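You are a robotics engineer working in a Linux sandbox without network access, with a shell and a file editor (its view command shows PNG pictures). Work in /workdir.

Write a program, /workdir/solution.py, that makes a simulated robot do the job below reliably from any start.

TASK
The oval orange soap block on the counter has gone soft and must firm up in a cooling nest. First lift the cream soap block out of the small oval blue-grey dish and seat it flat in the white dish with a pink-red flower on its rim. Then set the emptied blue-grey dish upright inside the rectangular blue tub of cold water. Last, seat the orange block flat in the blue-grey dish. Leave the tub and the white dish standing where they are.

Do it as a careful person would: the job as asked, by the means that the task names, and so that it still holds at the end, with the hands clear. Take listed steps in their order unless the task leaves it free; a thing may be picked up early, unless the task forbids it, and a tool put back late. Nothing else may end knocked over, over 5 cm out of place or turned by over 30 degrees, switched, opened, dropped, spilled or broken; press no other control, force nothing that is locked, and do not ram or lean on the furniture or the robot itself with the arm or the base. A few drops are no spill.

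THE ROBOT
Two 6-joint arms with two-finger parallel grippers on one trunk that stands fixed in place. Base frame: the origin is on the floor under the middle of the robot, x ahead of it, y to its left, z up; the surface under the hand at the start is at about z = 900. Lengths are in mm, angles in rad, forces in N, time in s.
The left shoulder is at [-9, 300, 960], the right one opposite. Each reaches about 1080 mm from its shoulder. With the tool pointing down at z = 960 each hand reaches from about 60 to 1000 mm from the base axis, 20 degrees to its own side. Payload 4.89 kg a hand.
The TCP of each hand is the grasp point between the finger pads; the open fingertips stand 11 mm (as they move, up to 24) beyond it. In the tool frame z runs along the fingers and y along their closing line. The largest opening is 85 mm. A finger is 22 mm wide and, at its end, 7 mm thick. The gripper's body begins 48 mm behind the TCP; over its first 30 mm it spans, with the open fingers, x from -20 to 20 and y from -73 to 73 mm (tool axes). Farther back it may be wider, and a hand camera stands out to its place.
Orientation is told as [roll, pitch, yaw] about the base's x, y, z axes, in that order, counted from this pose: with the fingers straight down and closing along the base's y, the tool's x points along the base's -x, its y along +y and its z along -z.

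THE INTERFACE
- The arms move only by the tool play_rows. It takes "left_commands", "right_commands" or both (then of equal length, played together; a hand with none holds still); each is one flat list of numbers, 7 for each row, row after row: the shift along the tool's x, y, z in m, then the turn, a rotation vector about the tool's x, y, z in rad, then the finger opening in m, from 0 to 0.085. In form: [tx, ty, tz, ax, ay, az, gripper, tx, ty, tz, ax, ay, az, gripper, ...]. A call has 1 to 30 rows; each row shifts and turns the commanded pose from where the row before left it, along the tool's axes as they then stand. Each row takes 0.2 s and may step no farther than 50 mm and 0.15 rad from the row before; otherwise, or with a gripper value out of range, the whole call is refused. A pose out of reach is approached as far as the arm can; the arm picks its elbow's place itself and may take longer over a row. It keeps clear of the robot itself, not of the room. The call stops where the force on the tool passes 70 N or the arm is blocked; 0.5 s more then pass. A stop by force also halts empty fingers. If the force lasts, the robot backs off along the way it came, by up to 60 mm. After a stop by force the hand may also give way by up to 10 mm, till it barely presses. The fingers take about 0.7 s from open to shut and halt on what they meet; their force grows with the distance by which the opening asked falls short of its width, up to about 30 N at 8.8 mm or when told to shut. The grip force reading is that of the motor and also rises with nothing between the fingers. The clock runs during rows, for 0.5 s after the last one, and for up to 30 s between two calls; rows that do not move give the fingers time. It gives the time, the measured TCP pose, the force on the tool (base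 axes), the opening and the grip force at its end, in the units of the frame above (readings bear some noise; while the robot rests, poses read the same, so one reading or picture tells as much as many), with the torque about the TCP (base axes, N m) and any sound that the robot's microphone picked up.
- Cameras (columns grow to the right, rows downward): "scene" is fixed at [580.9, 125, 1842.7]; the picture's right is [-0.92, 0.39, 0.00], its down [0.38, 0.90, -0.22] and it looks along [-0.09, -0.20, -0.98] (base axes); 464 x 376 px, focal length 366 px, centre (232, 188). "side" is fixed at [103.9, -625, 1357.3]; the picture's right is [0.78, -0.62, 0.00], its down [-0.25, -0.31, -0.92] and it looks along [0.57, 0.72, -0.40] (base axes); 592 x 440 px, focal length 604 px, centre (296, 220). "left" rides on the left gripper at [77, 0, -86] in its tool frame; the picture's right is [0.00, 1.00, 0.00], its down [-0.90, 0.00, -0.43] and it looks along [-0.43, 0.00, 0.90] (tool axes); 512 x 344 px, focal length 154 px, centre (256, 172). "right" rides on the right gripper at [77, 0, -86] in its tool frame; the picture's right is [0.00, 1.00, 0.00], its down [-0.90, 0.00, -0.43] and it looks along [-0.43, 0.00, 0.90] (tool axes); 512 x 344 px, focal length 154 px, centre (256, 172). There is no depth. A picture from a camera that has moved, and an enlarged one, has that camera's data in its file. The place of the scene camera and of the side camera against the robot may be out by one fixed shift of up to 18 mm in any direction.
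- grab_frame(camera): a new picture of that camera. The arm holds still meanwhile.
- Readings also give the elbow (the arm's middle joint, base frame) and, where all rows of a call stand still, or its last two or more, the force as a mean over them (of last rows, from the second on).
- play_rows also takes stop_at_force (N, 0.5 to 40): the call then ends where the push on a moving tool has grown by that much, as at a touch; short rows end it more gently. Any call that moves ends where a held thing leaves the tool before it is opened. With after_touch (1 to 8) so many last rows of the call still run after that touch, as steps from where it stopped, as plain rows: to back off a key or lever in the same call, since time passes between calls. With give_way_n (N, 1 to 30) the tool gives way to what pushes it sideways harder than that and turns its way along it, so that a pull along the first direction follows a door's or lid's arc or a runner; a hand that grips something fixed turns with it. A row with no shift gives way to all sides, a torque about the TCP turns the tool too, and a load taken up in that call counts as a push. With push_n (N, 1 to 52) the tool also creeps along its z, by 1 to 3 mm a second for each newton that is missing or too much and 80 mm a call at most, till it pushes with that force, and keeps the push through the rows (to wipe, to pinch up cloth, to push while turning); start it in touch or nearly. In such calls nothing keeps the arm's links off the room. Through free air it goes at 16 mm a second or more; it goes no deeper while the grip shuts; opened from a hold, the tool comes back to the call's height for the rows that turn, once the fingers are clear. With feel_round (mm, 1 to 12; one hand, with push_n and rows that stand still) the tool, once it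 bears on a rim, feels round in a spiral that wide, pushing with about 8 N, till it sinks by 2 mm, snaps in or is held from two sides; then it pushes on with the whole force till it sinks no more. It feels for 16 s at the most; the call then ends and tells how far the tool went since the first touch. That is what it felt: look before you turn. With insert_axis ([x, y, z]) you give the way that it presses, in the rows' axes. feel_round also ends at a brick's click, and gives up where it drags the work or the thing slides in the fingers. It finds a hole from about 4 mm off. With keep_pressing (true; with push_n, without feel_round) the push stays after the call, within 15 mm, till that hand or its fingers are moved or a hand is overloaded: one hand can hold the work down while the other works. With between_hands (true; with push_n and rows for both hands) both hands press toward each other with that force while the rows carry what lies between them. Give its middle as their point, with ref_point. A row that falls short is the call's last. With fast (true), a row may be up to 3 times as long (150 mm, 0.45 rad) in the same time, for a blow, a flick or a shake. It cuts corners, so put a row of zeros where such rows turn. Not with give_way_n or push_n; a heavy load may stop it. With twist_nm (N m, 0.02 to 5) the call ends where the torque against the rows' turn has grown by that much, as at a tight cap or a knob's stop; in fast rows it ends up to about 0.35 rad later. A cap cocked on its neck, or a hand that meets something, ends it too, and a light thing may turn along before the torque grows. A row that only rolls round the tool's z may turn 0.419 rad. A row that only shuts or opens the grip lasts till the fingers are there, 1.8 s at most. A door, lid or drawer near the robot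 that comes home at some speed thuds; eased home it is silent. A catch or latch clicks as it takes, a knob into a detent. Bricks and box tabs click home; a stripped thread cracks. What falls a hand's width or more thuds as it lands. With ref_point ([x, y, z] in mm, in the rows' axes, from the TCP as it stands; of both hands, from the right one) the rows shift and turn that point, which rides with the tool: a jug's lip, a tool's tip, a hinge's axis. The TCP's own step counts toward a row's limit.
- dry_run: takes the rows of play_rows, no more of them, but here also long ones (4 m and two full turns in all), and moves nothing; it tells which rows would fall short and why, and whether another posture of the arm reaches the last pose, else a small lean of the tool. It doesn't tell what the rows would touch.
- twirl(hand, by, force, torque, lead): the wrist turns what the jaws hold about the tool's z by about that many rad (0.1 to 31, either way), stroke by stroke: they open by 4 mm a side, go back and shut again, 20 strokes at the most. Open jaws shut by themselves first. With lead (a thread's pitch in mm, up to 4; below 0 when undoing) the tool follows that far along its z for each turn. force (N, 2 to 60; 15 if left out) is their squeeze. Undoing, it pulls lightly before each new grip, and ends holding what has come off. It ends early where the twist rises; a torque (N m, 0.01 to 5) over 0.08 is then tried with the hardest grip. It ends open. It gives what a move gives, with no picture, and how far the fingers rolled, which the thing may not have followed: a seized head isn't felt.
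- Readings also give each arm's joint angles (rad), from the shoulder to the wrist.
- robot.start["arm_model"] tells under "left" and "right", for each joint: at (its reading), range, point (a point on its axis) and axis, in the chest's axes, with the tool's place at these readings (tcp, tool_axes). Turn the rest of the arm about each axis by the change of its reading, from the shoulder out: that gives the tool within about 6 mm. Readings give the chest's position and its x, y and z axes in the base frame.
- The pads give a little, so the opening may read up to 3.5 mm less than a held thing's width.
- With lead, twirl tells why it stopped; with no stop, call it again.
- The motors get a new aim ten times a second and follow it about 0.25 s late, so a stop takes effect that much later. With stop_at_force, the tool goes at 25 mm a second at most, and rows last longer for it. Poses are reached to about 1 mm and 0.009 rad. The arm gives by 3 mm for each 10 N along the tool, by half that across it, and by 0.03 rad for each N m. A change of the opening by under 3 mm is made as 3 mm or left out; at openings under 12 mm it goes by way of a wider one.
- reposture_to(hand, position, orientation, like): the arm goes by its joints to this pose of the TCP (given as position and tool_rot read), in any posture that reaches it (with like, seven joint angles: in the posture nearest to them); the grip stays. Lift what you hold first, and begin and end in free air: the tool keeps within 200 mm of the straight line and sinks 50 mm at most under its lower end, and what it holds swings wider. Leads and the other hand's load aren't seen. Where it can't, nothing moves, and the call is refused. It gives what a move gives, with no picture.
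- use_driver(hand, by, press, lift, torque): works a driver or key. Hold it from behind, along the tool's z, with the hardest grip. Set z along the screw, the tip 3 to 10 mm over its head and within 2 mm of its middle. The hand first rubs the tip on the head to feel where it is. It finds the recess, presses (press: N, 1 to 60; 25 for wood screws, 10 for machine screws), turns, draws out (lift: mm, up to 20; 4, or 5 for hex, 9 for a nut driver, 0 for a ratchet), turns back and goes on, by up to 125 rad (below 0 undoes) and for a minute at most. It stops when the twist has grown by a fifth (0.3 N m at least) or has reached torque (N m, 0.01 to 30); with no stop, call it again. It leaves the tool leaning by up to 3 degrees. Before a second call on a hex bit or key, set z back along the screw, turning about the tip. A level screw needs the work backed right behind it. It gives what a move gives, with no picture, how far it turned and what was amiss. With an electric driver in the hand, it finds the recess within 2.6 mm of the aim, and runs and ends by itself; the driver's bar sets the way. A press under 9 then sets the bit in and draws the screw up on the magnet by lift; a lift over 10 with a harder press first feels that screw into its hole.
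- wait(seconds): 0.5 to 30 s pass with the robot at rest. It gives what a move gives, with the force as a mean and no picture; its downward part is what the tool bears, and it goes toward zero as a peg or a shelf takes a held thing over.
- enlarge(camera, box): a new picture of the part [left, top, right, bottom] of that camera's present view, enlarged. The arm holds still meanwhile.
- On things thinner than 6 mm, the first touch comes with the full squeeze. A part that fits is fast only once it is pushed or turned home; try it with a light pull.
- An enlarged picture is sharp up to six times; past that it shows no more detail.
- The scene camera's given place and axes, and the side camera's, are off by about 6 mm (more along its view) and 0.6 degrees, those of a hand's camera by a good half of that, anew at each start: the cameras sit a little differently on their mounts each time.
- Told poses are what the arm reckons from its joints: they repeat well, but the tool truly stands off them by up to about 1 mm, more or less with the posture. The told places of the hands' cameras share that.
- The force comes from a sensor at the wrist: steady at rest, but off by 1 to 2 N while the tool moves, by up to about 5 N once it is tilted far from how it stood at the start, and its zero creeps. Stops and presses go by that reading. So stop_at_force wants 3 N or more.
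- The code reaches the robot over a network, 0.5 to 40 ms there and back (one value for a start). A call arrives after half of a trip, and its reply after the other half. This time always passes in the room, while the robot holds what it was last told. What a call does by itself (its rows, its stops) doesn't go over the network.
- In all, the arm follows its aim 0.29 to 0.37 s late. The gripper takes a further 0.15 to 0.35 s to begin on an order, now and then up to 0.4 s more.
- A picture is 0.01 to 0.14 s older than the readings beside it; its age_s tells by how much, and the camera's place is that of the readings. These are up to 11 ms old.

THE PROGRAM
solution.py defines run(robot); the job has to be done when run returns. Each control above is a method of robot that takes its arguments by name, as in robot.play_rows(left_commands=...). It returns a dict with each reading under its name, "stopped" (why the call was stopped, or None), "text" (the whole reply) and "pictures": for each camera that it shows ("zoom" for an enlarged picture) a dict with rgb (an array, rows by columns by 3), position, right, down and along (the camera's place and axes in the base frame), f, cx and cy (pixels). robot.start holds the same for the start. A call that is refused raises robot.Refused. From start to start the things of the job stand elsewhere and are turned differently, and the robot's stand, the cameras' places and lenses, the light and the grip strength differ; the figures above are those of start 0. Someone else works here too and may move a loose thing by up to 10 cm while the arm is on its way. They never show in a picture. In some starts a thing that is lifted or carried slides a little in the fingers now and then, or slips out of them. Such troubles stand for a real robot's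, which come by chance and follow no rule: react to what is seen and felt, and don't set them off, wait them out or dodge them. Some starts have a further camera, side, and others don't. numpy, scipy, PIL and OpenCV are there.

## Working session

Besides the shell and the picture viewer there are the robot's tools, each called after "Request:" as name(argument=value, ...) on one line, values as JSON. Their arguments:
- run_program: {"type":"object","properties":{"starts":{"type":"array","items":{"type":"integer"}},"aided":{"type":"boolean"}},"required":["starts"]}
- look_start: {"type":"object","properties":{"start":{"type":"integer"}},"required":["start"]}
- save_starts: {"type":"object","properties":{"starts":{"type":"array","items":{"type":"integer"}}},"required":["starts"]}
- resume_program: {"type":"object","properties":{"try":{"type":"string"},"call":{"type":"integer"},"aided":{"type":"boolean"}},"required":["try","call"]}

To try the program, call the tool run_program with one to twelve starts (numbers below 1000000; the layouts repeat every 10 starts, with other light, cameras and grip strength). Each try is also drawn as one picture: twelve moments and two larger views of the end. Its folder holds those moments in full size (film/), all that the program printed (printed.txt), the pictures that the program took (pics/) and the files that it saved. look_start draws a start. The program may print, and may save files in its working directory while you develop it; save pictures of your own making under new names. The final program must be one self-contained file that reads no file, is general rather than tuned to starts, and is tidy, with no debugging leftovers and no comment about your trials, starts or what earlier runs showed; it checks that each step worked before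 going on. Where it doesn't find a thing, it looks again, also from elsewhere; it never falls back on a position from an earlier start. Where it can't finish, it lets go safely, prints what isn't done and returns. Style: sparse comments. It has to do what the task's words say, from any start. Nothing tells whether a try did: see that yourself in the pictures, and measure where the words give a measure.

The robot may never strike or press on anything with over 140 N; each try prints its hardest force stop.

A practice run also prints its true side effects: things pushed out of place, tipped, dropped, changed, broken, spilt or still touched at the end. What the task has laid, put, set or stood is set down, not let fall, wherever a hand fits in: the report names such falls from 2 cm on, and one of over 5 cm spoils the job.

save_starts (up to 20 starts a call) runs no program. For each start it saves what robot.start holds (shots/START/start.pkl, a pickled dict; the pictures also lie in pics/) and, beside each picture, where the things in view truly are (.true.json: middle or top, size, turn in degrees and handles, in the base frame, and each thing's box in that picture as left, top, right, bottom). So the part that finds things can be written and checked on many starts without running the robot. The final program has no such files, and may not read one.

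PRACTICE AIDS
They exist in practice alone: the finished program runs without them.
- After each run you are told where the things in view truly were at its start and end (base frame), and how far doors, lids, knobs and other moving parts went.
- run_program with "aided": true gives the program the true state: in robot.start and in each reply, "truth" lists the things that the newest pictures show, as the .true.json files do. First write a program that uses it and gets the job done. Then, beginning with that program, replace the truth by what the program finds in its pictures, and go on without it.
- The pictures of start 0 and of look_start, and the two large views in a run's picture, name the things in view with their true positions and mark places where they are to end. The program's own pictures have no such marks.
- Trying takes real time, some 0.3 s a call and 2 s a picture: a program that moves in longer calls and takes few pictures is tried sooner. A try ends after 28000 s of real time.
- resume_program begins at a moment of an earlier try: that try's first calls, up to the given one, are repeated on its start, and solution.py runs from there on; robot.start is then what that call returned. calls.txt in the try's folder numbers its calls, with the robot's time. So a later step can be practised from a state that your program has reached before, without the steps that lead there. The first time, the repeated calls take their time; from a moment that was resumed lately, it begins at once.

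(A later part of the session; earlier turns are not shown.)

View /workdir/out/a.png

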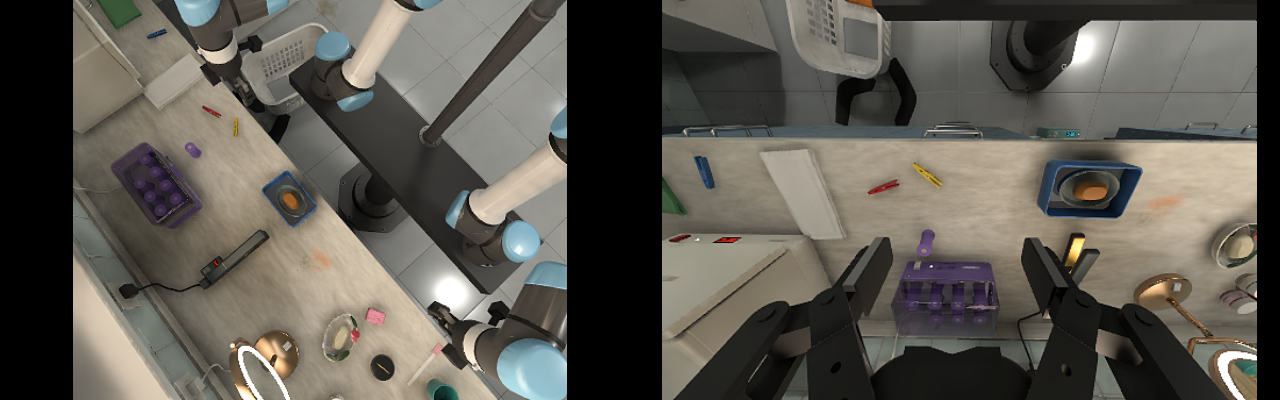

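```bash
cd /workdir && ls && cat build.sh && wc -l src/*.py && cat src/vision.py
```

```text
build.sh
out
pics
runs
shots
solution.py
src
start0
tools
#!/bin/sh
cd /workdir
if [ "$1" = final ]; then cat src/vision.py src/job.py > solution.py; else cat src/vision.py src/job.py src/shim.py $1 > solution.py; fi
python -c "import solution" && rm -rf __pycache__
  568 src/job.py
   84 src/shim.py
   18 src/stage_drop.py
  469 src/vision.py
 1139 total
"""Cooling nest: cream soap into the flowered dish, grey dish into the tub, orange soap into the grey dish.

Things are found by matching shape models to the hand cameras' pictures. Lengths in mm, angles in rad.
"""
from dataclasses import dataclass

import cv2
import numpy as np
from scipy.spatial.transform import Rotation

COUNTER = 900.0
UP = np.array([0.0, 0.0, 1.0])

# (log R/G, log B/G) against the bare counter, the spread about that hue, and how pale glare may make it
COLOURS = {
    "cream": ((0.02, -0.10), 0.03, 0.7),
    "orange": ((0.33, -0.45), 0.09, 0.65),
    "grey": ((-0.12, 0.05), 0.045, 0.7),
    "blue": ((-0.42, 0.40), 0.13, 0.6),
    "leaf": ((-0.26, -0.25), 0.10, 0.35),
    "flower": ((0.80, 0.16), 0.16, 0.25),
}


# ---------------------------------------------------------------- geometry

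def turn(vector):
    return Rotation.from_rotvec(vector).as_matrix()


def wrap(angle, period=2 * np.pi):
    return (angle + period / 2) % period - period / 2


@dataclass
class Pose:
    p: np.ndarray
    R: np.ndarray

    @staticmethod
    def flat(x, y, z, yaw):
        return Pose(np.array([x, y, z], float), turn(UP * yaw))

    def __matmul__(self, other):
        if isinstance(other, Pose):
            return Pose(self.p + self.R @ other.p, self.R @ other.R)
        return np.asarray(other) @ self.R.T + self.p

    def inverse(self):
        return Pose(-self.R.T @ self.p, self.R.T)

    def shifted(self, by):
        return Pose(self.p + by, self.R)

    def at_height(self, z):
        return Pose(np.array([self.p[0], self.p[1], z]), self.R)

    def backed(self, distance):
        return self.shifted(-distance * self.R[:, 2])

    def differs(self, other, shift, angle):
        turned = Rotation.from_matrix(self.R.T @ other.R).magnitude()
        return np.linalg.norm(self.p - other.p) > shift or turned > angle

    @property
    def yaw(self):
        return np.arctan2(self.R[1, 0], self.R[0, 0])

    @property
    def tilt(self):
        return np.arccos(min(1.0, abs(self.R[2, 2])))


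def oval(a, b, z, power=2.0, centre=(0.0, 0.0), angle=0.0, spacing=3.0):
    """Evenly spaced points on a level superellipse."""
    t = np.linspace(0, 2 * np.pi, 361)
    radius = (np.abs(np.cos(t) / a) ** power + np.abs(np.sin(t) / b) ** power) ** (-1 / power)
    points = np.c_[radius * np.cos(t + angle) + centre[0], radius * np.sin(t + angle) + centre[1], np.full(361, z)]
    return resample(points, spacing)


def rounded_box(a, b, z, corner, spacing=4.0):
    t = (np.arange(41) % 40 + 0.5) * np.pi / 20
    x = np.sign(np.cos(t)) * (a - corner) + corner * np.cos(t)
    y = np.sign(np.sin(t)) * (b - corner) + corner * np.sin(t)
    return resample(np.c_[x, y, np.full(41, z)], spacing)


def resample(loop, spacing, measure=None):
    """Even points along a closed line; `measure` gives the coordinates in which they are to be even."""
    steps = np.linalg.norm(np.diff(loop if measure is None else measure, axis=0), axis=1)
    along = np.r_[0, np.cumsum(steps)]
    at = np.linspace(0, along[-1], max(8, int(along[-1] / spacing)), endpoint=False)
    return np.stack([np.interp(at, along, loop[:, k]) for k in range(3)], 1)


def with_tangents(loops):
    points = np.concatenate(loops)
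    tangents = np.concatenate([np.roll(loop, -1, 0) - np.roll(loop, 1, 0) for loop in loops])
    return points, tangents / np.linalg.norm(tangents, axis=1, keepdims=True)


# ---------------------------------------------------------------- things

@dataclass(eq=False)
class Shape:
    """Origin in the middle of the underside (of a soap: of its body), x along the length."""
    name: str
    half: tuple
    rest: float      # height of the origin over what the thing stands on
    level: float     # height of the main outline
    body: np.ndarray
    lines: list      # sharp edges seen from above, the main outline first; none on a soap
    patches: list    # (colour, points); together they tell the thing by its colours
    surround: np.ndarray
    enough: float    # the score from which a match counts
    period: float = np.pi
    floor: float = 0.0
    opening: tuple = None  # the oval through which lower lines are seen


def soap_shape(name, colour, a, b, half_height, taper):
    heights = np.sin(np.linspace(-1, 1, 13) * 1.2) / np.sin(1.2)
    scales = 1 - taper * heights ** 2
    body = np.concatenate([oval(a * s, b * s, z * half_height, 2.6, spacing=2.0) for z, s in zip(heights, scales)])
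    inside = np.concatenate([oval(a * s, b * s, 0.0, 2.6) for s in (0.3, 0.6, 0.85)])
    return Shape(name, (a, b), half_height, 0.0, body, [], [(colour, inside)], oval(a + 9, b + 9, 0.0, 2.6), 0.19)


def dish_shape():
    rim = oval(58.8, 40.7, 29.3)
    wall = np.concatenate([oval(54, 38.5, 29), oval(50, 35, 24), oval(45, 30, 22)])
    return Shape("blue-grey dish", (58, 41), 0.0, 30.0, np.r_[rim, oval(52, 35.6, 3.4)],
                 [rim, oval(55.6, 38.5, 31.3), oval(50, 33.7, 15)], [("grey", wall)], oval(66, 48, 29), 0.12,
                 floor=16.0, opening=(54, 37, 31))


def tub_shape():
    rim = rounded_box(80, 55.2, 49, 14)
    wall = np.r_[rounded_box(78.5, 53.5, 49, 12), rounded_box(76, 51, 46, 10)]
    return Shape("blue tub", (80, 55), 0.0, 49.0, np.r_[rim, rounded_box(80, 53.5, 3, 14)],
                 [rim, rounded_box(76.2, 51.7, 49.6, 11)], [("blue", wall)], rounded_box(90, 65, 49, 20), 0.2, floor=4.0)


def flowered_shape():
    leaves = [(18.5, 7, (55, -16.5), 0.91), (22.3, 8.9, (-42.6, -27.9), -0.55), (18, 6, (-60.5, -2), -1.45)]
    petals = [(11.2, 13.7, (26.2, -36.1), 0.16), (6.8, 8.5, (12.2, -39.5), 0.1)]

    def ovals(parts, z, scale):
        return [oval(a * scale, b * scale, z, 2.0, centre, angle) for a, b, centre, angle in parts]

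    rim = oval(69.5, 45.5, 23)
    patches = [("leaf", np.concatenate(ovals(leaves, 24, 0.55))), ("flower", np.concatenate(ovals(petals[:1], 25, 0.55)))]
    return Shape("flowered dish", (69, 46), 0.0, 24.0, np.r_[rim, oval(60, 38, 2)],
                 [rim] + ovals(leaves, 24, 1.0) + ovals(petals, 25, 1.0), patches,
                 np.r_[oval(80, 60, 22), oval(35, 14, 22)], 0.14, period=2 * np.pi, floor=6.0)


CREAM = soap_shape("cream soap", "cream", 34.7, 20, 13, 0.36)
ORANGE = soap_shape("orange soap", "orange", 32, 19.5, 15, 0.33)
DISH, TUB, FLOWERED = dish_shape(), tub_shape(), flowered_shape()


# ---------------------------------------------------------------- gripper

def fingertip(gap):
    """How far the fingertips stand beyond the TCP; the fingers swing on links."""
    return 57.15 * np.sqrt(1 - (gap / 114.3 - 0.098) ** 2) - 32.8


def gripper_parts(gap):
    """The gripper as convex parts in the tool frame: each two rectangles (half x, y from, y to, z)."""
    tip, pad = fingertip(gap), gap / 2
    sections = [((11, pad, pad + 7.5, tip), (11, pad, pad + 14, tip - 9)),
                ((11, pad, pad + 14, tip - 9), (13, pad, pad + 15, tip - 40)),
                ((19, pad, pad + 24, tip - 40), (20, pad, pad + 33, tip - 50)),
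                ((20, pad, pad + 33, tip - 50), (20, 0, 73, -75))]
    parts = [np.array([[sx * x, side * y, z] for x, y0, y1, z in pair for y in (y0, y1) for sx in (-1, 1)], float)
             for pair in sections for side in (-1, 1)]
    palm = [[sx * x, sy * 40, z] for x, z in ((20, -48), (38, -85)) for sx in (-1, 1) for sy in (-1, 1)]
    return parts + [np.array(palm, float)]


# ---------------------------------------------------------------- pictures

def sample(image, uv):
    uv = np.asarray(uv, np.float32) - 0.5
    flat = uv.reshape(-1, uv.shape[-2], 2)
    out = cv2.remap(image, flat[..., 0], flat[..., 1], cv2.INTER_LINEAR, borderValue=0)
    return out.reshape(uv.shape[:-1] + image.shape[2:])


class View:
    """A picture with its camera, as colour and edge maps. `cast` is the counter's hue in that camera."""

    def __init__(self, picture, cast=None, correction=0.0):
        axes = np.array([picture[k] for k in ("right", "down", "along")], float)
        self.position, self.axes = np.array(picture["position"], float) + correction, axes
        self.f, self.centre = picture["f"], np.array([picture["cx"], picture["cy"]], float)
        self.rgb = np.asarray(picture["rgb"], np.float32)
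        self.visible = np.zeros(self.rgb.shape[:2], np.float32)
        self.visible[2:-2, 2:-2] = 1
        smooth = cv2.GaussianBlur(self.rgb, (0, 0), 0.8)
        self.burnt = np.clip((smooth.max(2) - 242) / 8, 0, 1)
        log = np.log(smooth + 12)
        self.light = log.mean(2)
        self.hue = log[..., ::2] - log[..., 1:2]
        self.cast = tint = self.commonest_hue() if cast is None else cast
        bare = (np.linalg.norm(self.hue - tint, axis=2) < 0.06) & (self.burnt == 0)
        if bare.mean() > 0.05:
            bare &= self.light >= np.median(self.light[bare])
            tint = np.median(self.hue[bare], 0)
        self.light -= np.median(self.light[bare]) if bare.any() else np.median(self.light)
        # all channels are cut off where the first one saturates, so that burnt-out parts have no hue
        gains = np.insert(tint, 1, 0)
        log = np.minimum(log - gains, np.log(252 + 12, dtype=np.float32) - gains.max())
        self.hue = log[..., ::2] - log[..., 1:2]
        self.edges = self.edge_field()
        self.maps = {}

    def commonest_hue(self):
        """Of the brighter half of the working area."""
        xs, ys = np.meshgrid(np.arange(480, 800, 8), np.arange(-500, 500, 8))
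        uv = self.project(np.c_[xs.ravel(), ys.ravel(), np.full(xs.size, COUNTER)])
        uv = uv[sample(self.visible, uv) > 0.99]
        burnt = sample(self.burnt, uv)
        uv = uv[burnt <= np.percentile(burnt, 15)]
        light = sample(self.light, uv)
        hues = sample(self.hue, uv)[light >= np.median(light)]
        hue = np.median(hues, 0)
        for spread in (0.1, 0.05, 0.03):
            hue = np.average(hues, 0, np.exp(-0.5 * ((hues - hue) ** 2).sum(1) / spread ** 2) + 1e-12)
        return hue.astype(np.float32)

    def edge_field(self):
        """Per pixel the edge's strength (0 to 1) along its doubled angle."""
        channels = np.dstack([self.light, 3.5 * cv2.GaussianBlur(self.hue, (0, 0), 0.8)])
        gx, gy = (cv2.Scharr(channels, -1, *d, scale=1 / 32) for d in ((1, 0), (0, 1)))
        xx, yy, xy = (cv2.GaussianBlur(v.sum(2), (0, 0), 0.6) for v in (gx * gx, gy * gy, gx * gy))
        size = np.sqrt(xx + yy) + 1e-6
        strength = size / (cv2.dilate(size, np.ones((5, 5))) + 2 * np.median(size))
        return np.dstack([xx - yy, 2 * xy]) * (strength ** 2 / size ** 2)[..., None]

    def colour(self, name):
        if name not in self.maps:
            hue, spread, palest = COLOURS[name]
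            hue = np.float32(hue)
            depth = np.clip(self.hue @ hue / (hue @ hue), palest, 1.4)
            off = self.hue - depth[..., None] * hue
            self.maps[name] = np.exp(-0.5 * (off ** 2).sum(2) / (spread * np.minimum(depth + 0.25, 1)) ** 2)
        return self.maps[name]

    def share(self, name, points, excuse=0.0):
        """How much of that colour the visible points show; nan if most are out of sight.

        `excuse` is how far burnt-out points are let off.
        """
        uv = self.project(points)
        visible, colour = sample(self.visible, uv), sample(self.colour(name), uv)
        weight = visible * (1 - excuse * sample(self.burnt, uv) * (1 - colour))
        return colour @ visible / weight.sum() if visible.mean() > 0.2 else np.nan

    def project(self, points):
        d = (np.asarray(points) - self.position) @ self.axes.T
        return self.centre + self.f * d[..., :2] / np.maximum(d[..., 2:], 5.0)

    def scale(self, point):
        """Pixels per mm at that point."""
        return self.f / max(20.0, (point - self.position) @ self.axes[2])

    def hide(self, points, margin=2.0):
        """Leaves out what a convex body covers; returns the view."""
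        hull = cv2.convexHull(np.clip(self.project(points), -9000, 9000).astype(np.int32))
        cv2.fillConvexPoly(self.visible, hull, 0)
        cv2.polylines(self.visible, [hull], True, 0, max(1, int(2 * margin * self.scale(points.mean(0)))))
        return self

    def contour(self, shape, pose):
        """The edges that the thing would show here: points and tangents in the base frame."""
        points = pose @ shape.body
        uv = self.project(points)
        hull = cv2.convexHull(uv.astype(np.float32), returnPoints=False)[:, 0]
        hull = np.r_[hull, hull[0]]
        silhouette = resample(points[hull], 2 * self.scale(pose.p), uv[hull])
        points, tangents = with_tangents([silhouette] + [pose @ line for line in shape.lines])
        if shape.opening is None:
            return points, tangents
        a, b, z = shape.opening
        local, eye = pose.inverse() @ points, pose.inverse() @ self.position
        crossing = local + (eye - local) * ((z - local[:, 2]) / (eye[2] - local[:, 2]))[:, None]
        hidden = (local[:, 2] < z - 5) & (np.hypot(crossing[:, 0] / a, crossing[:, 1] / b) > 1)
        hidden[:len(silhouette)] = False
        return points[~hidden], tangents[~hidden]

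    def profiles(self, points, tangents, offsets):
        """Edge strength across a contour at the offsets (px), how visible its points are, and their normals."""
        uv = self.project(points)
        along = self.project(points + 0.5 * tangents) - uv
        normal = along[:, ::-1] * [1, -1] / (np.linalg.norm(along, axis=1, keepdims=True) + 1e-9)
        doubled = np.c_[normal[:, 0] ** 2 - normal[:, 1] ** 2, 2 * normal[:, 0] * normal[:, 1]]
        across = uv[:, None] + offsets[:, None] * normal[:, None]
        strength = np.maximum((sample(self.edges, across) * doubled[:, None]).sum(2), 0)
        return strength * sample(self.visible, across), sample(self.visible, uv), normal


@dataclass
class Sighting:
    pose: Pose
    edge: float
    colour: float
    seen: float

    @property
    def score(self):
        return self.edge * self.colour * min(1.0, self.seen / 0.5)


STANDING = np.array([30, 30, 0.6, 1e-4, 1e-4, 0.5])
LOOSE = np.array([30, 30, 15, 0.3, 0.3, 0.5])
UNMOVED = np.array([0.5, 0.5, 0.3, 0.003, 0.003, 0.01])
PINCHED = np.array([5, 0.7, 6, 0.08, 0.25, 0.05])


def fit(shape, views, start, freedom=STANDING, reach=2.5, frame=None):
    """Pulls the thing's edges onto those in the views.

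    `freedom` is the likely shift along and turn about the axes of `frame`, by default the thing's own.
    """
    frame = frame or start
    pose, pivot = start, start.inverse() @ frame.p
    for width in np.r_[np.geomspace(reach, 0.6, 12), 0.6, 0.6]:
        centre = pose @ pivot
        moved = np.r_[(centre - frame.p) @ frame.R, Rotation.from_matrix(pose.R @ start.R.T).as_rotvec() @ frame.R]
        system, pull = np.diag(1 / freedom ** 2), -moved / freedom ** 2
        for view in views:
            points, tangents = view.contour(shape, pose)
            scale = view.scale(pose.p)
            sigma = max(width * scale, 0.8)
            offsets = np.linspace(-2.5, 2.5, 2 * int(2.5 * sigma) + 3) * sigma
            strength, _, normal = view.profiles(points, tangents, offsets)
            votes = strength ** 2 * np.exp(-0.5 * (offsets / sigma) ** 2)
            best = votes.max(1)
            weight = best / (best + 0.1) * (scale / sigma) ** 2 / 4
            wanted = votes @ offsets / (votes.sum(1) + 1e-9) / scale
            motions = list(frame.R.T) + [np.cross(axis, points - centre) for axis in frame.R.T]
            uv = view.project(points)
            J = np.stack([((view.project(points + 0.01 * m) - uv) * normal).sum(1) for m in motions], 1) * 100 / scale
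            system += J.T @ (J * weight[:, None])
            pull += 1.4 * J.T @ (wanted * weight)
        step = np.linalg.solve(system, pull)
        R = turn(frame.R @ step[3:]) @ pose.R
        pose = Pose(centre + frame.R @ step[:3] - R @ pivot, R)
    return judge(shape, views, pose)


def judge(shape, views, pose):
    edge, colour, seen = [], [], []
    for view in views:
        offsets = np.linspace(-1, 1, 5) * max(0.8 * view.scale(pose.p), 0.8)
        strength, visible, _ = view.profiles(*view.contour(shape, pose), offsets)
        edge.append((strength.max(1) * visible).sum() / (visible.sum() + 3))
        seen.append(visible.mean())
        contrasts = [view.share(name, pose @ points, 0.85) - np.nan_to_num(view.share(name, pose @ shape.surround))
                     for name, points in shape.patches]
        contrasts = [c for c in contrasts if np.isfinite(c)]
        colour.append(np.mean(contrasts) if contrasts else 0.3)
    return Sighting(pose, np.mean(edge), np.mean(colour), np.mean(seen))


def candidates(shape, view, centre, extent, foot=COUNTER, count=3, cell=2.0):
    """The likeliest level poses within `extent` (x, y) of `centre`, by matching a top view."""
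    half = int((max(shape.half) + 35) / cell)
    xs, ys = (c + cell * np.arange(-int(e / cell) - half, int(e / cell) + half + 1) for c, e in zip(centre, extent))
    z = foot + shape.rest
    grid = np.stack(np.broadcast_arrays(xs[None], ys[:, None], z + shape.level), -1)
    uv = view.project(grid)
    visible = sample(view.visible, uv)
    blur = max(0.5, 0.5 * cell * view.scale(grid.mean((0, 1))))

    def top_view(image):
        return sample(cv2.GaussianBlur(image, (0, 0), blur), uv)

    colours = [top_view(view.colour(name)) * visible for name, _ in shape.patches]
    field = top_view(view.edges)
    angle = np.arctan2(field[..., 1], field[..., 0]) / 2
    normal = [np.gradient(uv[..., 0], axis=k) * np.cos(angle) + np.gradient(uv[..., 1], axis=k) * np.sin(angle) for k in (1, 0)]
    doubled = 2 * np.arctan2(normal[1], normal[0])
    size = np.linalg.norm(field, axis=2) * visible
    edges = [(size * f(doubled)).astype(np.float32) for f in (np.cos, np.sin)]
    outline, tangents = with_tangents(shape.lines or [oval(*shape.half, 0.0, 2.6)])

    def stamp(points, weights):
        kernel = np.zeros((2 * half + 1, 2 * half + 1), np.float32)
        cells = np.rint(points[:, :2] / cell).astype(int) + half
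        np.add.at(kernel, (cells[:, 1], cells[:, 0]), weights / len(points))
        return kernel

    yaws = np.arange(0, shape.period, np.pi / 20)
    scores = []
    for yaw in yaws:
        R = turn(UP * yaw)
        doubled = 2 * (np.arctan2(tangents[:, 1], tangents[:, 0]) + yaw) + np.pi
        terms = [(image, 2 * stamp(outline @ R.T, f(doubled))) for image, f in zip(edges, (np.cos, np.sin))]
        for image, (_, points) in zip(colours, shape.patches):
            terms.append((image, (stamp(points @ R.T, 1.0) - stamp(shape.surround @ R.T, 0.8)) / len(colours)))
        scores.append(sum(cv2.matchTemplate(image, kernel, cv2.TM_CCORR) for image, kernel in terms))
    best, which = np.max(scores, 0), np.argmax(scores, 0)
    found = []
    for _ in range(count):
        row, col = np.unravel_index(np.argmax(best), best.shape)
        found.append(Pose.flat(xs[col + half], ys[row + half], z, yaws[which[row, col]]))
        cv2.circle(best, (int(col), int(row)), int(12 / cell), -9, -1)
    return found


def search(shape, view, centre, extent, foot=COUNTER, count=3, cell=2.0):
    poses = candidates(shape, view, centre, extent, foot, count, cell)
    return sorted((fit(shape, [view], pose) for pose in poses), key=lambda s: -s.score)


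def sharpest(shape, views, starts, freedom, frame=None):
    fits = [fit(shape, views, start, freedom, 3.5, frame) for start in starts]
    best = max(fits, key=lambda s: s.edge * min(s.colour, 0.4))
    return fit(shape, views, best.pose, freedom, 1.5, frame)


def fit_askew(shape, views, level):
    """The best pose near a level one for a thing that may be propped up on something."""
    ray = views[0].position - level.p
    starts = [Pose(level.p + ray * lift / ray[2], level.R @ turn([roll, pitch, 0]))
              for lift in (6, 20) for roll, pitch in ((0, 0), (0.35, 0), (-0.35, 0), (0, 0.35), (0, -0.35))]
    return sharpest(shape, views, starts, LOOSE)


def fit_held(shape, view, pads, pose):
    """The best pose for a thing that may have slid or swung between the pads since it was at `pose`."""
    slips = [Pose(np.array([x, 0, z], float), turn([0, swing, 0]))
             for z in (0, 4, 8) for x, swing in ((0, 0), (0, 0.25), (0, -0.25), (5, 0), (-5, 0))]
    return sharpest(shape, [view], [pads @ slip @ pads.inverse() @ pose for slip in slips], PINCHED, pads)


class Clutter:
    """Tells where something else may stand: nowhere along a ray that ends on the bare counter."""

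    def __init__(self):
        self.records = []

    def add(self, view, things):
        """Takes a whole picture whose upper edge is toward the robot."""
        smear = np.float32([0.8, -0.6])
        smeared = np.clip(view.hue @ smear, 0, 0.4) * (view.light > -0.35)
        taken = (np.linalg.norm(view.hue - smeared[..., None] * smear, axis=2) > 0.11) | (view.light < -1.1)
        counter_edge = np.argmax((view.visible * ~taken).mean(1) > 0.5)
        taken[:counter_edge] = False
        visible = view.visible.copy()
        for shape, pose in things.items():
            view.hide(pose @ shape.body, 7.0)
        taken = cv2.morphologyEx(taken * view.visible, cv2.MORPH_OPEN, np.ones((3, 3)))
        self.records.append((view, visible, cv2.dilate(taken, np.ones((5, 5)))))

    def count(self, points):
        """How many of the points may lie in something."""
        free, taken = np.zeros((2, len(points)), bool)
        for view, visible, occupied in self.records:
            uv = view.project(points)
            seen, hit = sample(visible, uv) > 0.5, sample(occupied, uv) > 0.5
            free |= seen & ~hit
            taken |= seen & hit
        return np.sum(taken & ~free)
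```

```bash
cd /workdir && sed -n 1,420p src/job.py
```

```text
# ---------------------------------------------------------------- robot

DOWN = np.diag([-1.0, 1.0, -1.0])
WIDE_OPEN = 85.0
LOOK_HEIGHT = COUNTER + 150     # of the TCP, for close looks and for travel
SURVEY_HEIGHT = COUNTER + 290
CARRY_HEIGHT = COUNTER + 85     # of a carried thing's lowest point


def tool_pose(position, roll=0.0, pitch=0.0, yaw=0.0):
    return Pose(np.array(position, float), Rotation.from_euler("xyz", [roll, pitch, yaw]).as_matrix() @ DOWN)


def tool_angles(pose):
    return Rotation.from_matrix(pose.R @ DOWN).as_euler("xyz")


class Camera:
    def __init__(self, robot, name):
        self.robot, self.name = robot, name
        self.first = View(robot.start["pictures"][name], np.zeros(2, np.float32))
        self.cast = None

    def picture(self, point=None, radius=None):
        """The whole picture, or the part about a point as the camera stood at the start."""
        if point is None:
            return self.robot.grab_frame(camera=self.name)["pictures"][self.name]
        size = np.array(self.first.visible.shape[::-1])
        half = np.clip(radius * self.first.scale(point) * np.array([1.25, 1.0]), 16, size / 2)
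        middle = np.clip(self.first.project(point), half, size - half)
        box = [int(v) for v in np.r_[middle - half, middle + half]]
        return self.robot.enlarge(camera=self.name, box=box)["pictures"]["zoom"]

    def look(self, point=None, radius=None, correction=0.0):
        view = View(self.picture(point, radius), self.cast, correction)
        self.cast = view.cast
        return view


class Hand(Camera):
    """An arm with its gripper and camera."""

    def __init__(self, robot, side):
        super().__init__(robot, side)
        self.reading = robot.start
        self.first_pose = self.pose
        self.side = 1 if side == "left" else -1
        self.opening = WIDE_OPEN
        self.correction = np.zeros(3)   # of the camera's place, in the tool frame
        self.calibrated = False
        self.load = None                # (shape, pose in the tool frame)

    @property
    def pose(self):
        return tool_pose(self.reading[self.name + "_position"], *self.reading[self.name + "_tool_rot"])

    @property
    def gap(self):
        return self.reading[self.name + "_finger_gap"]

    @property
    def holding(self):
        return self.load is not None and self.gap > self.opening + 2.5

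    def look(self, point=None, radius=None, past_load=True):
        if point is not None:
            point = self.first_pose @ (self.pose.inverse() @ point)
        view = super().look(point, radius, self.pose.R @ self.correction)
        for part in gripper_parts(self.gap):
            view.hide(self.pose @ part)
        if self.load and past_load:
            shape, held = self.load
            view.hide(self.pose @ held @ shape.body, 4.0)
        return view

    def play(self, rows, **options):
        """False if the rows were cut short."""
        for i in range(0, len(rows), 30):
            commands = [float(v) for row in rows[i:i + 30] for v in (*row, self.opening / 1000)]
            self.reading = self.robot.play_rows(**{self.name + "_commands": commands}, **options)
            if self.reading["stopped"]:
                return False
        return True

    def grip(self, opening):
        self.opening = opening
        self.play([np.zeros(6)])

    def move(self, goal, step=35.0, **options):
        """The load, or else the TCP, goes in a straight line; the wrist turns by way of its middle."""
        start = self.pose
        if not start.differs(goal, 0.5, 0.008):
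            return True
        point = self.load[1].p if self.load else np.zeros(3)
        ends, angles = np.array([start @ point, goal @ point]), np.array([tool_angles(start), tool_angles(goal)])
        count = int(max(np.linalg.norm(ends[1] - ends[0]) / step, np.abs(angles[1] - angles[0]).sum() / 0.13)) + 1
        rows = []
        for share in np.arange(1, count + 1) / count:
            pose = tool_pose([1 - share, share] @ ends, *[1 - share, share] @ angles)
            pose = pose.shifted(-pose.R @ point)
            change = start.inverse() @ pose
            rows.append(np.r_[change.p / 1000, Rotation.from_matrix(change.R).as_rotvec()])
            start = pose
        return self.play(rows, **options)

    def feel(self, goal, step=5.0, force=4.0):
        """Moves until something is touched; returns how far short of the goal that was."""
        self.move(goal, step, stop_at_force=force)
        return np.linalg.norm(self.pose.p - goal.p)

    def travel(self, goal):
        if self.pose.p[2] < LOOK_HEIGHT - 5:
            self.move(self.pose.at_height(LOOK_HEIGHT), 20.0)
        if not self.load:
            self.opening = WIDE_OPEN
        self.move(goal)

    def withdraw(self):
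        self.move(self.pose.backed(45), 10.0)

    def park(self):
        self.travel(tool_pose([430, 380 * self.side, SURVEY_HEIGHT]))


# ---------------------------------------------------------------- grasps

@dataclass(eq=False)
class Grasp:
    tool: Pose           # in the thing's frame
    opening: float
    squeeze: float
    release: float
    aside: float = 0.0   # it is set down this far along its length, to leave room for a finger
    penalty: float = 0.0


def soap_grasps(soap):
    length, width = 2 * np.array(soap.half)
    for yaw in (0, np.pi):
        yield Grasp(tool_pose([0, 0, 13.5], yaw=yaw), width + 8, width - 7, width + 5)
        yield Grasp(tool_pose([0, 0, 7], yaw=yaw + np.pi / 2), length + 8, length - 7, length + 6, penalty=12.0)


def skew_grasps(soap):
    """Leaning pinches from every side; they only serve to get a soap out of a tight spot."""
    narrowest = 2 * soap.half[1]
    for yaw in np.arange(24) * np.pi / 12:
        for lean in (-0.35, 0.35):
            tip = Pose(np.zeros(3), tool_pose([0, 0, 0], yaw=yaw).R @ turn([0, lean, 0])).backed(7 - soap.rest)
            width = np.ptp(soap.body @ tip.R[:, 1])
            yield Grasp(tip.backed(fingertip(narrowest)), width + 8, narrowest - 7, width + 8)


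def rim_grasps():
    """A pinch on either end of the dish, leaning as its wall does so that it hangs level."""
    for end in (-1, 1):
        for yaw in (-np.pi / 2, np.pi / 2):
            tip = Pose(np.array([52.0 * end, 0, 16.8]), turn([0, 0.26 * end, 0]) @ tool_pose([0, 0, 0], yaw=yaw).R)
            yield Grasp(tip.backed(fingertip(20)), 20, 0, 14, aside=-10.0 * end)


GRASPS = {CREAM: list(soap_grasps(CREAM)), ORANGE: list(soap_grasps(ORANGE)), DISH: list(rim_grasps())}


def gripper_points(gap):
    """Points spread through the gripper and its camera."""
    camera = np.array([[x, y, z] for z in (-65, -110) for y in (-25, 25) for x in (55, 100)], float)
    shares = [np.c_[1 - s, s] for s in (np.linspace(0, 1, n) for n in (3, 4, 4))]
    return np.concatenate([np.einsum("ia,jb,kc,abcd->ijkd", *shares, part.reshape(2, 2, 2, 3)).reshape(-1, 3)
                           for part in gripper_parts(gap) + [camera]])


def seat(thing, vessel, grasp, yaw):
    """Where the thing is to lie, in the vessel's frame."""
    return Pose.flat(grasp.aside * np.cos(yaw), 0, vessel.floor + thing.rest, yaw)


# ---------------------------------------------------------------- job

class Failure(Exception):
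    pass


STEPS = [(CREAM, FLOWERED, [DISH]), (DISH, TUB, []), (ORANGE, DISH, [TUB])]   # thing, vessel, what else is near
COUNTER_MIDDLE, COUNTER_EXTENT = (600, 0), (300, 650)
NEAT, PASSABLE = 4.5, 8.0   # how far off the middle of its dish a soap may lie


class Job:
    def __init__(self, robot):
        self.scene = Camera(robot, "scene")
        self.hands = Hand(robot, "left"), Hand(robot, "right")
        self.hand = self.hands[0]
        self.known = {}
        self.missed = {}    # where a thing last seemed not to be
        self.handled = set()
        self.clutter = Clutter()
        self.done = []

    # ------------------------------------------------------------ finding

    def use(self, y):
        """Works with the hand on that side; the other one makes way."""
        self.hand, other = self.hands if y > 0 else self.hands[::-1]
        other.park()
        return self.hand

    def ground(self, shape, point):
        """The height of what a thing would stand on there."""
        floors = [pose.p[2] + vessel.floor for vessel, pose in self.known.items()
                  if vessel.floor and vessel.half[0] > shape.half[0]
                  and np.all(np.abs(pose.inverse() @ point)[:2] < 0.55 * np.array(vessel.half))]
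        return max(floors, default=COUNTER)

    def match(self, shape, view, point, extent):
        """The thing near that point, level on its ground unless it has been handled and clearly lies askew."""
        foot = self.ground(shape, point)
        level = search(shape, view, point[:2], (extent, extent), foot)[0]
        if self.ground(shape, level.pose.p) != foot:
            foot = self.ground(shape, level.pose.p)
            level = search(shape, view, level.pose.p[:2], (20, 20), foot)[0]
        if shape in self.handled:
            askew = fit_askew(shape, [view], level.pose)
            if askew.edge > 1.2 * level.edge and askew.score > level.score and askew.pose.differs(level.pose, 6.0, 0.2):
                return askew
        level.pose = Pose.flat(*level.pose.p[:2], foot + shape.rest, level.pose.yaw)
        return level

    def spot(self, camera, shape, wide):
        """Picks out the likeliest places in a whole picture and makes sure in enlargements."""
        checked = []
        for rough in search(shape, wide, COUNTER_MIDDLE, COUNTER_EXTENT, count=6, cell=3.0):
            if rough.score > 0.02 and all(np.linalg.norm(rough.pose.p - p) > 30 for p in checked):
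                checked.append(rough.pose.p)
                seen = self.match(shape, camera.look(rough.pose.p, shape.half[0] + 60), rough.pose.p, 40)
                if seen.score >= shape.enough:
                    self.known[shape] = seen.pose
                    return True
        return False

    def find(self, shape):
        """Looks over the whole counter, from one place after another."""
        hand = self.hand
        for y in (None, 230, 0, 400, -200):
            if y is not None:
                hand.travel(tool_pose([500, y * hand.side, SURVEY_HEIGHT], pitch=-0.2))
            below = np.array([hand.pose.p[0] + 80 * (y is not None), hand.pose.p[1], COUNTER])
            for camera, part in ((hand, ()), (hand, (below, 220)), (self.scene, ())):
                if self.spot(camera, shape, camera.look(*part)):
                    return
        raise Failure(f"the {shape.name} is not to be seen")

    def survey(self):
        views = {}
        for hand in self.hands:
            hand.travel(tool_pose([500, 230 * hand.side, SURVEY_HEIGHT], pitch=-0.2))
            views[hand] = hand.look()
        views[self.scene] = self.scene.look()
        for shape in (TUB, FLOWERED, DISH, CREAM, ORANGE):
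            cameras = self.hands if shape in (FLOWERED, DISH, CREAM) else self.hands[::-1]
            if not any(self.spot(camera, shape, views[camera]) for camera in (*cameras, self.scene)):
                self.use(cameras[0].side)
                self.find(shape)
        for hand in self.hands:
            self.clutter.add(views[hand], self.known)

    def look_down_on(self, shape, yaw):
        hand = self.hand
        point = self.known[shape].p
        above = tool_pose([point[0] - 20 * abs(yaw), point[1], LOOK_HEIGHT], yaw=yaw)
        if hand.load:
            above = above.shifted(above.R @ [-25, 0, -55])
        if hand.pose.differs(above, 25.0, 0.1):
            hand.travel(above)
        return hand.look(point, shape.half[0] + 65)

    def locate(self, shape):
        """Measures the thing from close above, going after it if it is not where it was."""
        yaws = self.hand.side * np.array([0, -1.2, 1.2])
        for _ in range(7):
            guess = self.known[shape].p
            view = self.look_down_on(shape, yaws[0])
            seen = self.match(shape, view, guess, 60)
            if seen.score >= shape.enough:
                self.known[shape] = seen.pose
                if np.linalg.norm((seen.pose.p - guess)[:2]) > 30:
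                    continue
                if seen.pose.tilt > 1e-3:
                    views = [view, self.look_down_on(shape, yaws[1])]
                    seen = fit_askew(shape, views, Pose.flat(*seen.pose.p, seen.pose.yaw))
                if seen.score >= shape.enough:
                    self.known[shape] = seen.pose
                    return seen.pose
            self.find(shape)
            if np.linalg.norm((self.known[shape].p - guess)[:2]) < 30:
                yaws = np.roll(yaws, -1)
        raise Failure(f"the {shape.name} cannot be made out")

    def calibrate(self, shape):
        """Finds where the hand's camera really sits from looks at one thing with the wrist turned."""
        hand = self.hand
        for _ in range(3):
            if hand.calibrated:
                return
            pose = self.locate(shape)
            foot = self.ground(shape, pose.p) + shape.rest
            system, seen = [], []
            for yaw, back in ((0, 0), (np.pi / 2, 30), (-np.pi / 2, 30)):
                hand.travel(tool_pose([pose.p[0] - back, pose.p[1], LOOK_HEIGHT], yaw=yaw))
                view = hand.look(pose.p, shape.half[0] + 45)
                level = search(shape, view, pose.p[:2], (24, 24), foot)[0]
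                seen.append(fit(shape, [view], level.pose, STANDING + [0, 0, 15, 0, 0, 0], 4.0).pose.p - foot * UP)
                system.append(np.c_[-hand.pose.R, np.eye(3)[:, :2]])
            system, seen = np.concatenate(system), np.concatenate(seen)
            solution = np.linalg.lstsq(system, seen, rcond=None)[0]
            if np.linalg.norm(hand.correction + solution[:3]) < 25:
                hand.correction = hand.correction + solution[:3]
                hand.calibrated = np.abs(system @ solution - seen).max() < 2.5

    def still_there(self, shape):
        """Whether the thing is where it was measured; a part of it in view will do."""
        pose = self.known[shape]
        view = self.hand.look(pose.p, shape.half[0] + 45)
        here = fit(shape, [view], pose, UNMOVED, 1.5)
        rival = search(shape, view, pose.p[:2], (50, 50), pose.p[2] - shape.rest)[0]
        moved = rival.score > max(1.3 * here.score, 0.6 * shape.enough) and np.linalg.norm(rival.pose.p - pose.p) > 4
        if not moved and here.score >= 0.5 * shape.enough:
            return True
        if np.linalg.norm(self.missed.get(shape, np.inf) - pose.p) < 4:
            return True     # missed here before and then found unmoved: the view is poor
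        self.missed[shape] = pose.p
        if moved:
            self.known[shape] = rival.pose
        return False

    # ------------------------------------------------------------ handling

    def effort(self, tool, opening, thing):
        """How much the gripper would be in the way of other things there, and how the wrist would be strained."""
        points = tool @ gripper_points(opening)
        cost = 2.0 * self.clutter.count(points)
        for shape, pose in self.known.items():
            if shape is not thing:
                top = pose @ (shape.lines[0] if shape.lines else shape.body)
                apart = np.linalg.norm(points[:, None, :2] - top[None, :, :2], axis=2)
                below = np.clip((top[None, :, 2] - points[:, None, 2]) / 8, 0, 1)
                cost += (np.clip(4 - apart, 0, 3) * below).max(1).sum()
        yaw = abs(tool_angles(tool)[2])
        return cost + yaw ** 2 + 500 * max(0, yaw - 2.1) - 6 * tool.R[0, 2] + 10 * tool.tilt

    def pick_effort(self, thing, grasp):
        return self.effort(self.known[thing] @ grasp.tool, grasp.opening, thing) + grasp.penalty

    def plan(self, thing, vessel, tried):
        """The grasp, and the thing's yaw in the vessel, that take the least effort."""
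        def total(option):
            grasp, yaw = option
            tool = self.known[vessel] @ seat(thing, vessel, grasp, yaw) @ grasp.tool
            return self.pick_effort(thing, grasp) + self.effort(tool, grasp.release, thing) + 30 * tried.count(grasp)

        return min(((grasp, yaw) for grasp in GRASPS[thing] for yaw in (0.0, np.pi)), key=total)

    def open_spot(self, soap, grasp):
        """A place on the counter near the soap with room all round."""
        pose = self.known[soap]
        others = {shape: other for shape, other in self.known.items() if shape is not soap}
        room = np.concatenate([oval(r, r, z, spacing=8) for r, z in ((20, -10), (40, -10), (60, -10), (65, 30), (85, 65))])
        nearest = min(other.p[0] for other in self.known.values())

        def cost(spot):
            blocked = any(np.all(np.abs(other.inverse() @ spot.p)[:2] < np.array(shape.half) + 55)
                          for shape, other in others.items())
            return (1000 * blocked + 2 * self.clutter.count(spot @ room) + np.linalg.norm(spot.p - pose.p) / 20
                    + 2 * self.clutter.count(spot @ grasp.tool @ gripper_points(grasp.release)))

        return min((Pose.flat(x, y, COUNTER + soap.rest, pose.yaw) for x in np.arange(nearest, pose.p[0] + 90, 30)
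                    for y in pose.p[1] + np.arange(-150, 151, 30)), key=cost)

    def make_room(self, soap):
        """Takes a soap from close beside something and lays it in the open."""
        grasp = min(skew_grasps(soap), key=lambda option: self.pick_effort(soap, option))
        spot = self.open_spot(soap, grasp)
        if self.pick(soap, grasp):
            self.set_down(spot)
            self.let_go(grasp)

    def pick(self, thing, grasp):
        """True with the thing in the fingers, False if the grasp didn't work, None if the thing has moved."""
        hand = self.hand
        pose = self.known[thing]
        tool = pose @ grasp.tool
        hand.opening = grasp.opening
        hand.move(tool.backed(45).at_height(max(LOOK_HEIGHT + 10, tool.p[2] + 60)))
        for goal in (tool.backed(45), tool):
            short = hand.feel(goal)
            moved = not self.still_there(thing)
            if moved or short > 4:
                if goal is tool:
                    hand.withdraw()
                return None if moved else False
        self.handled.add(thing)
        hand.load = thing, hand.pose.inverse() @ pose
        hand.grip(grasp.squeeze)
        if hand.holding and hand.gap < grasp.release - 1:
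            return True
        self.let_go(grasp)
        return False

    def let_go(self, grasp):
        hand = self.hand
        thing, held = hand.load
        self.known[thing] = hand.pose @ held
        hand.load = None
        hand.grip(grasp.release)
        hand.withdraw()

    def check_load(self):
        """Sees how the thing lies in the fingers; False if it has gone."""
```

```bash
cd /workdir && sed -n '421,$p' src/job.py
```

```text
        hand = self.hand
        if hand.holding:
            thing, held = hand.load
            pose, pads = hand.pose @ held, hand.pose.backed(-17)
            view = hand.look(pose.p, thing.half[0] + 30, past_load=False)
            here, rival = fit(thing, [view], pose, UNMOVED, 1.5), fit_held(thing, view, pads, pose)
            if rival.edge > 1.2 * here.edge and rival.score > 0.6 * thing.enough:
                hand.load = thing, hand.pose.inverse() @ rival.pose
        return hand.holding

    def over(self, goal, height):
        """The tool's pose that has the load straight over its goal, its lowest point at that height."""
        thing, held = self.hand.load
        return goal.shifted(UP * (height - (goal @ thing.body)[:, 2].min())) @ held.inverse()

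    def lift(self):
        hand = self.hand
        thing, held = hand.load
        pose = hand.pose @ held
        if (pose @ thing.body)[:, 2].min() < CARRY_HEIGHT - 4:
            hand.move(self.over(pose, CARRY_HEIGHT), 12.0)

    def set_down(self, pose):
        hand = self.hand
        self.lift()
        if hand.holding:
            hand.move(self.over(pose, CARRY_HEIGHT), 22.0)
        if hand.holding:
            hand.feel(pose.shifted(-6 * UP) @ hand.load[1].inverse(), 3.0, 3.5)

    def place(self, vessel, grasp, yaw):
        """Carries the load to the vessel and sets it down in it; False if it is lost on the way."""
        hand = self.hand
        thing = hand.load[0]
        place = seat(thing, vessel, grasp, yaw)
        self.lift()
        for _ in range(5):
            if not self.check_load():
                return False
            self.lift()
            hand.move(self.over(self.known[vessel] @ place, CARRY_HEIGHT), 22.0)
            if hand.holding and self.lower(vessel, place):
                return True
            if hand.holding:
                self.lift()
        raise Failure(f"the {thing.name} does not go into the {vessel.name}")

    def lower(self, vessel, place):
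        """Goes down in stages, checking load and vessel; True once the load rests on the vessel's floor."""
        hand = self.hand
        for _ in range(5):
            if not self.check_load():
                return False
            if not self.still_there(vessel):
                self.lift()
                if hand.holding:
                    self.locate(vessel)
                return False
            goal = self.known[vessel] @ place
            hover = self.over(goal, self.known[vessel].p[2] + vessel.level + 14)
            if not hand.pose.differs(hover, 2.0, 0.04):
                break
            if hand.feel(hover) > 4:
                return False
        tool = goal @ hand.load[1].inverse()
        if hand.feel(tool.shifted(10 * UP), force=3.5) > 4:
            return False
        hand.feel(tool.shifted(-6 * UP), 2.0, 3.5)
        return hand.holding and hand.pose.p[2] < tool.p[2] + 5.5

    def seated(self, thing, vessel, slack):
        """Whether the thing lies flat on the vessel's floor; a soap within `slack` of the middle."""
        pose = self.known[vessel].inverse() @ self.known[thing]
        room = np.array(vessel.half) - thing.half if thing is DISH else slack
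        return (np.all(np.abs(pose.p[:2]) < room) and abs(wrap(pose.yaw, np.pi)) < slack / 22
                and abs(pose.p[2] - vessel.floor - thing.rest) < 5 and self.known[thing].tilt < 0.15)

    def verify(self, thing, vessel, slack):
        try:
            self.locate(vessel)
            self.locate(thing)
        except Failure:
            self.hand.park()
            wide = self.scene.look()
            if not (self.spot(self.scene, vessel, wide) and self.spot(self.scene, thing, wide)):
                raise
        return self.seated(thing, vessel, slack)

    def transfer(self, thing, vessel, near):
        hand = self.use((self.known[thing].p[1] + self.known[vessel].p[1]) / 2)
        self.calibrate(TUB if vessel is DISH else vessel)
        tried, made_room, slack = [], False, NEAT
        for _ in range(12):
            for shape in sorted([thing, vessel, *near], key=lambda s: -s.half[0]):
                self.locate(shape)
                if shape in (thing, vessel):
                    self.clutter.add(hand.look(), self.known)
            grasp, yaw = self.plan(thing, vessel, tried)
            effort = self.pick_effort(thing, grasp) + 40 * len(tried)
            if effort > 20 and self.seated(thing, vessel, PASSABLE):
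                return      # in place already, with little room to take it up again
            if effort > 110 and thing is not DISH and not made_room:
                self.make_room(thing)
                tried, made_room = [], True
                continue
            made_room = False
            start = self.known[thing]
            picked = self.pick(thing, grasp)
            if picked is False:
                tried.append(grasp)
            if not picked:
                continue
            try:
                placed = self.place(vessel, grasp, yaw)
            except Exception:
                self.set_down(start)
                raise
            finally:
                self.let_go(grasp)
            if placed:
                if self.verify(thing, vessel, slack):
                    return
                slack = min(slack + 1.5, PASSABLE)
        raise Failure(f"the {thing.name} could not be seated in the {vessel.name}")

    def work(self):
        self.survey()
        for step in STEPS:
            self.transfer(*step)
            self.done.append(step)
        for step in STEPS[::-1]:
            self.use(self.known[step[1]].p[1])
            self.done.remove(step)
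            if not self.verify(*step[:2], PASSABLE):
                self.transfer(*step)
            self.done.append(step)


def run(robot):
    job = Job(robot)
    try:
        job.work()
    except (Failure, robot.Refused) as reason:
        print("Stopped:", reason)
    for hand in job.hands:
        hand.park()
    for step in STEPS:
        print("Done:" if step in job.done else "NOT done:", step[0].name, "into the", step[1].name)
```

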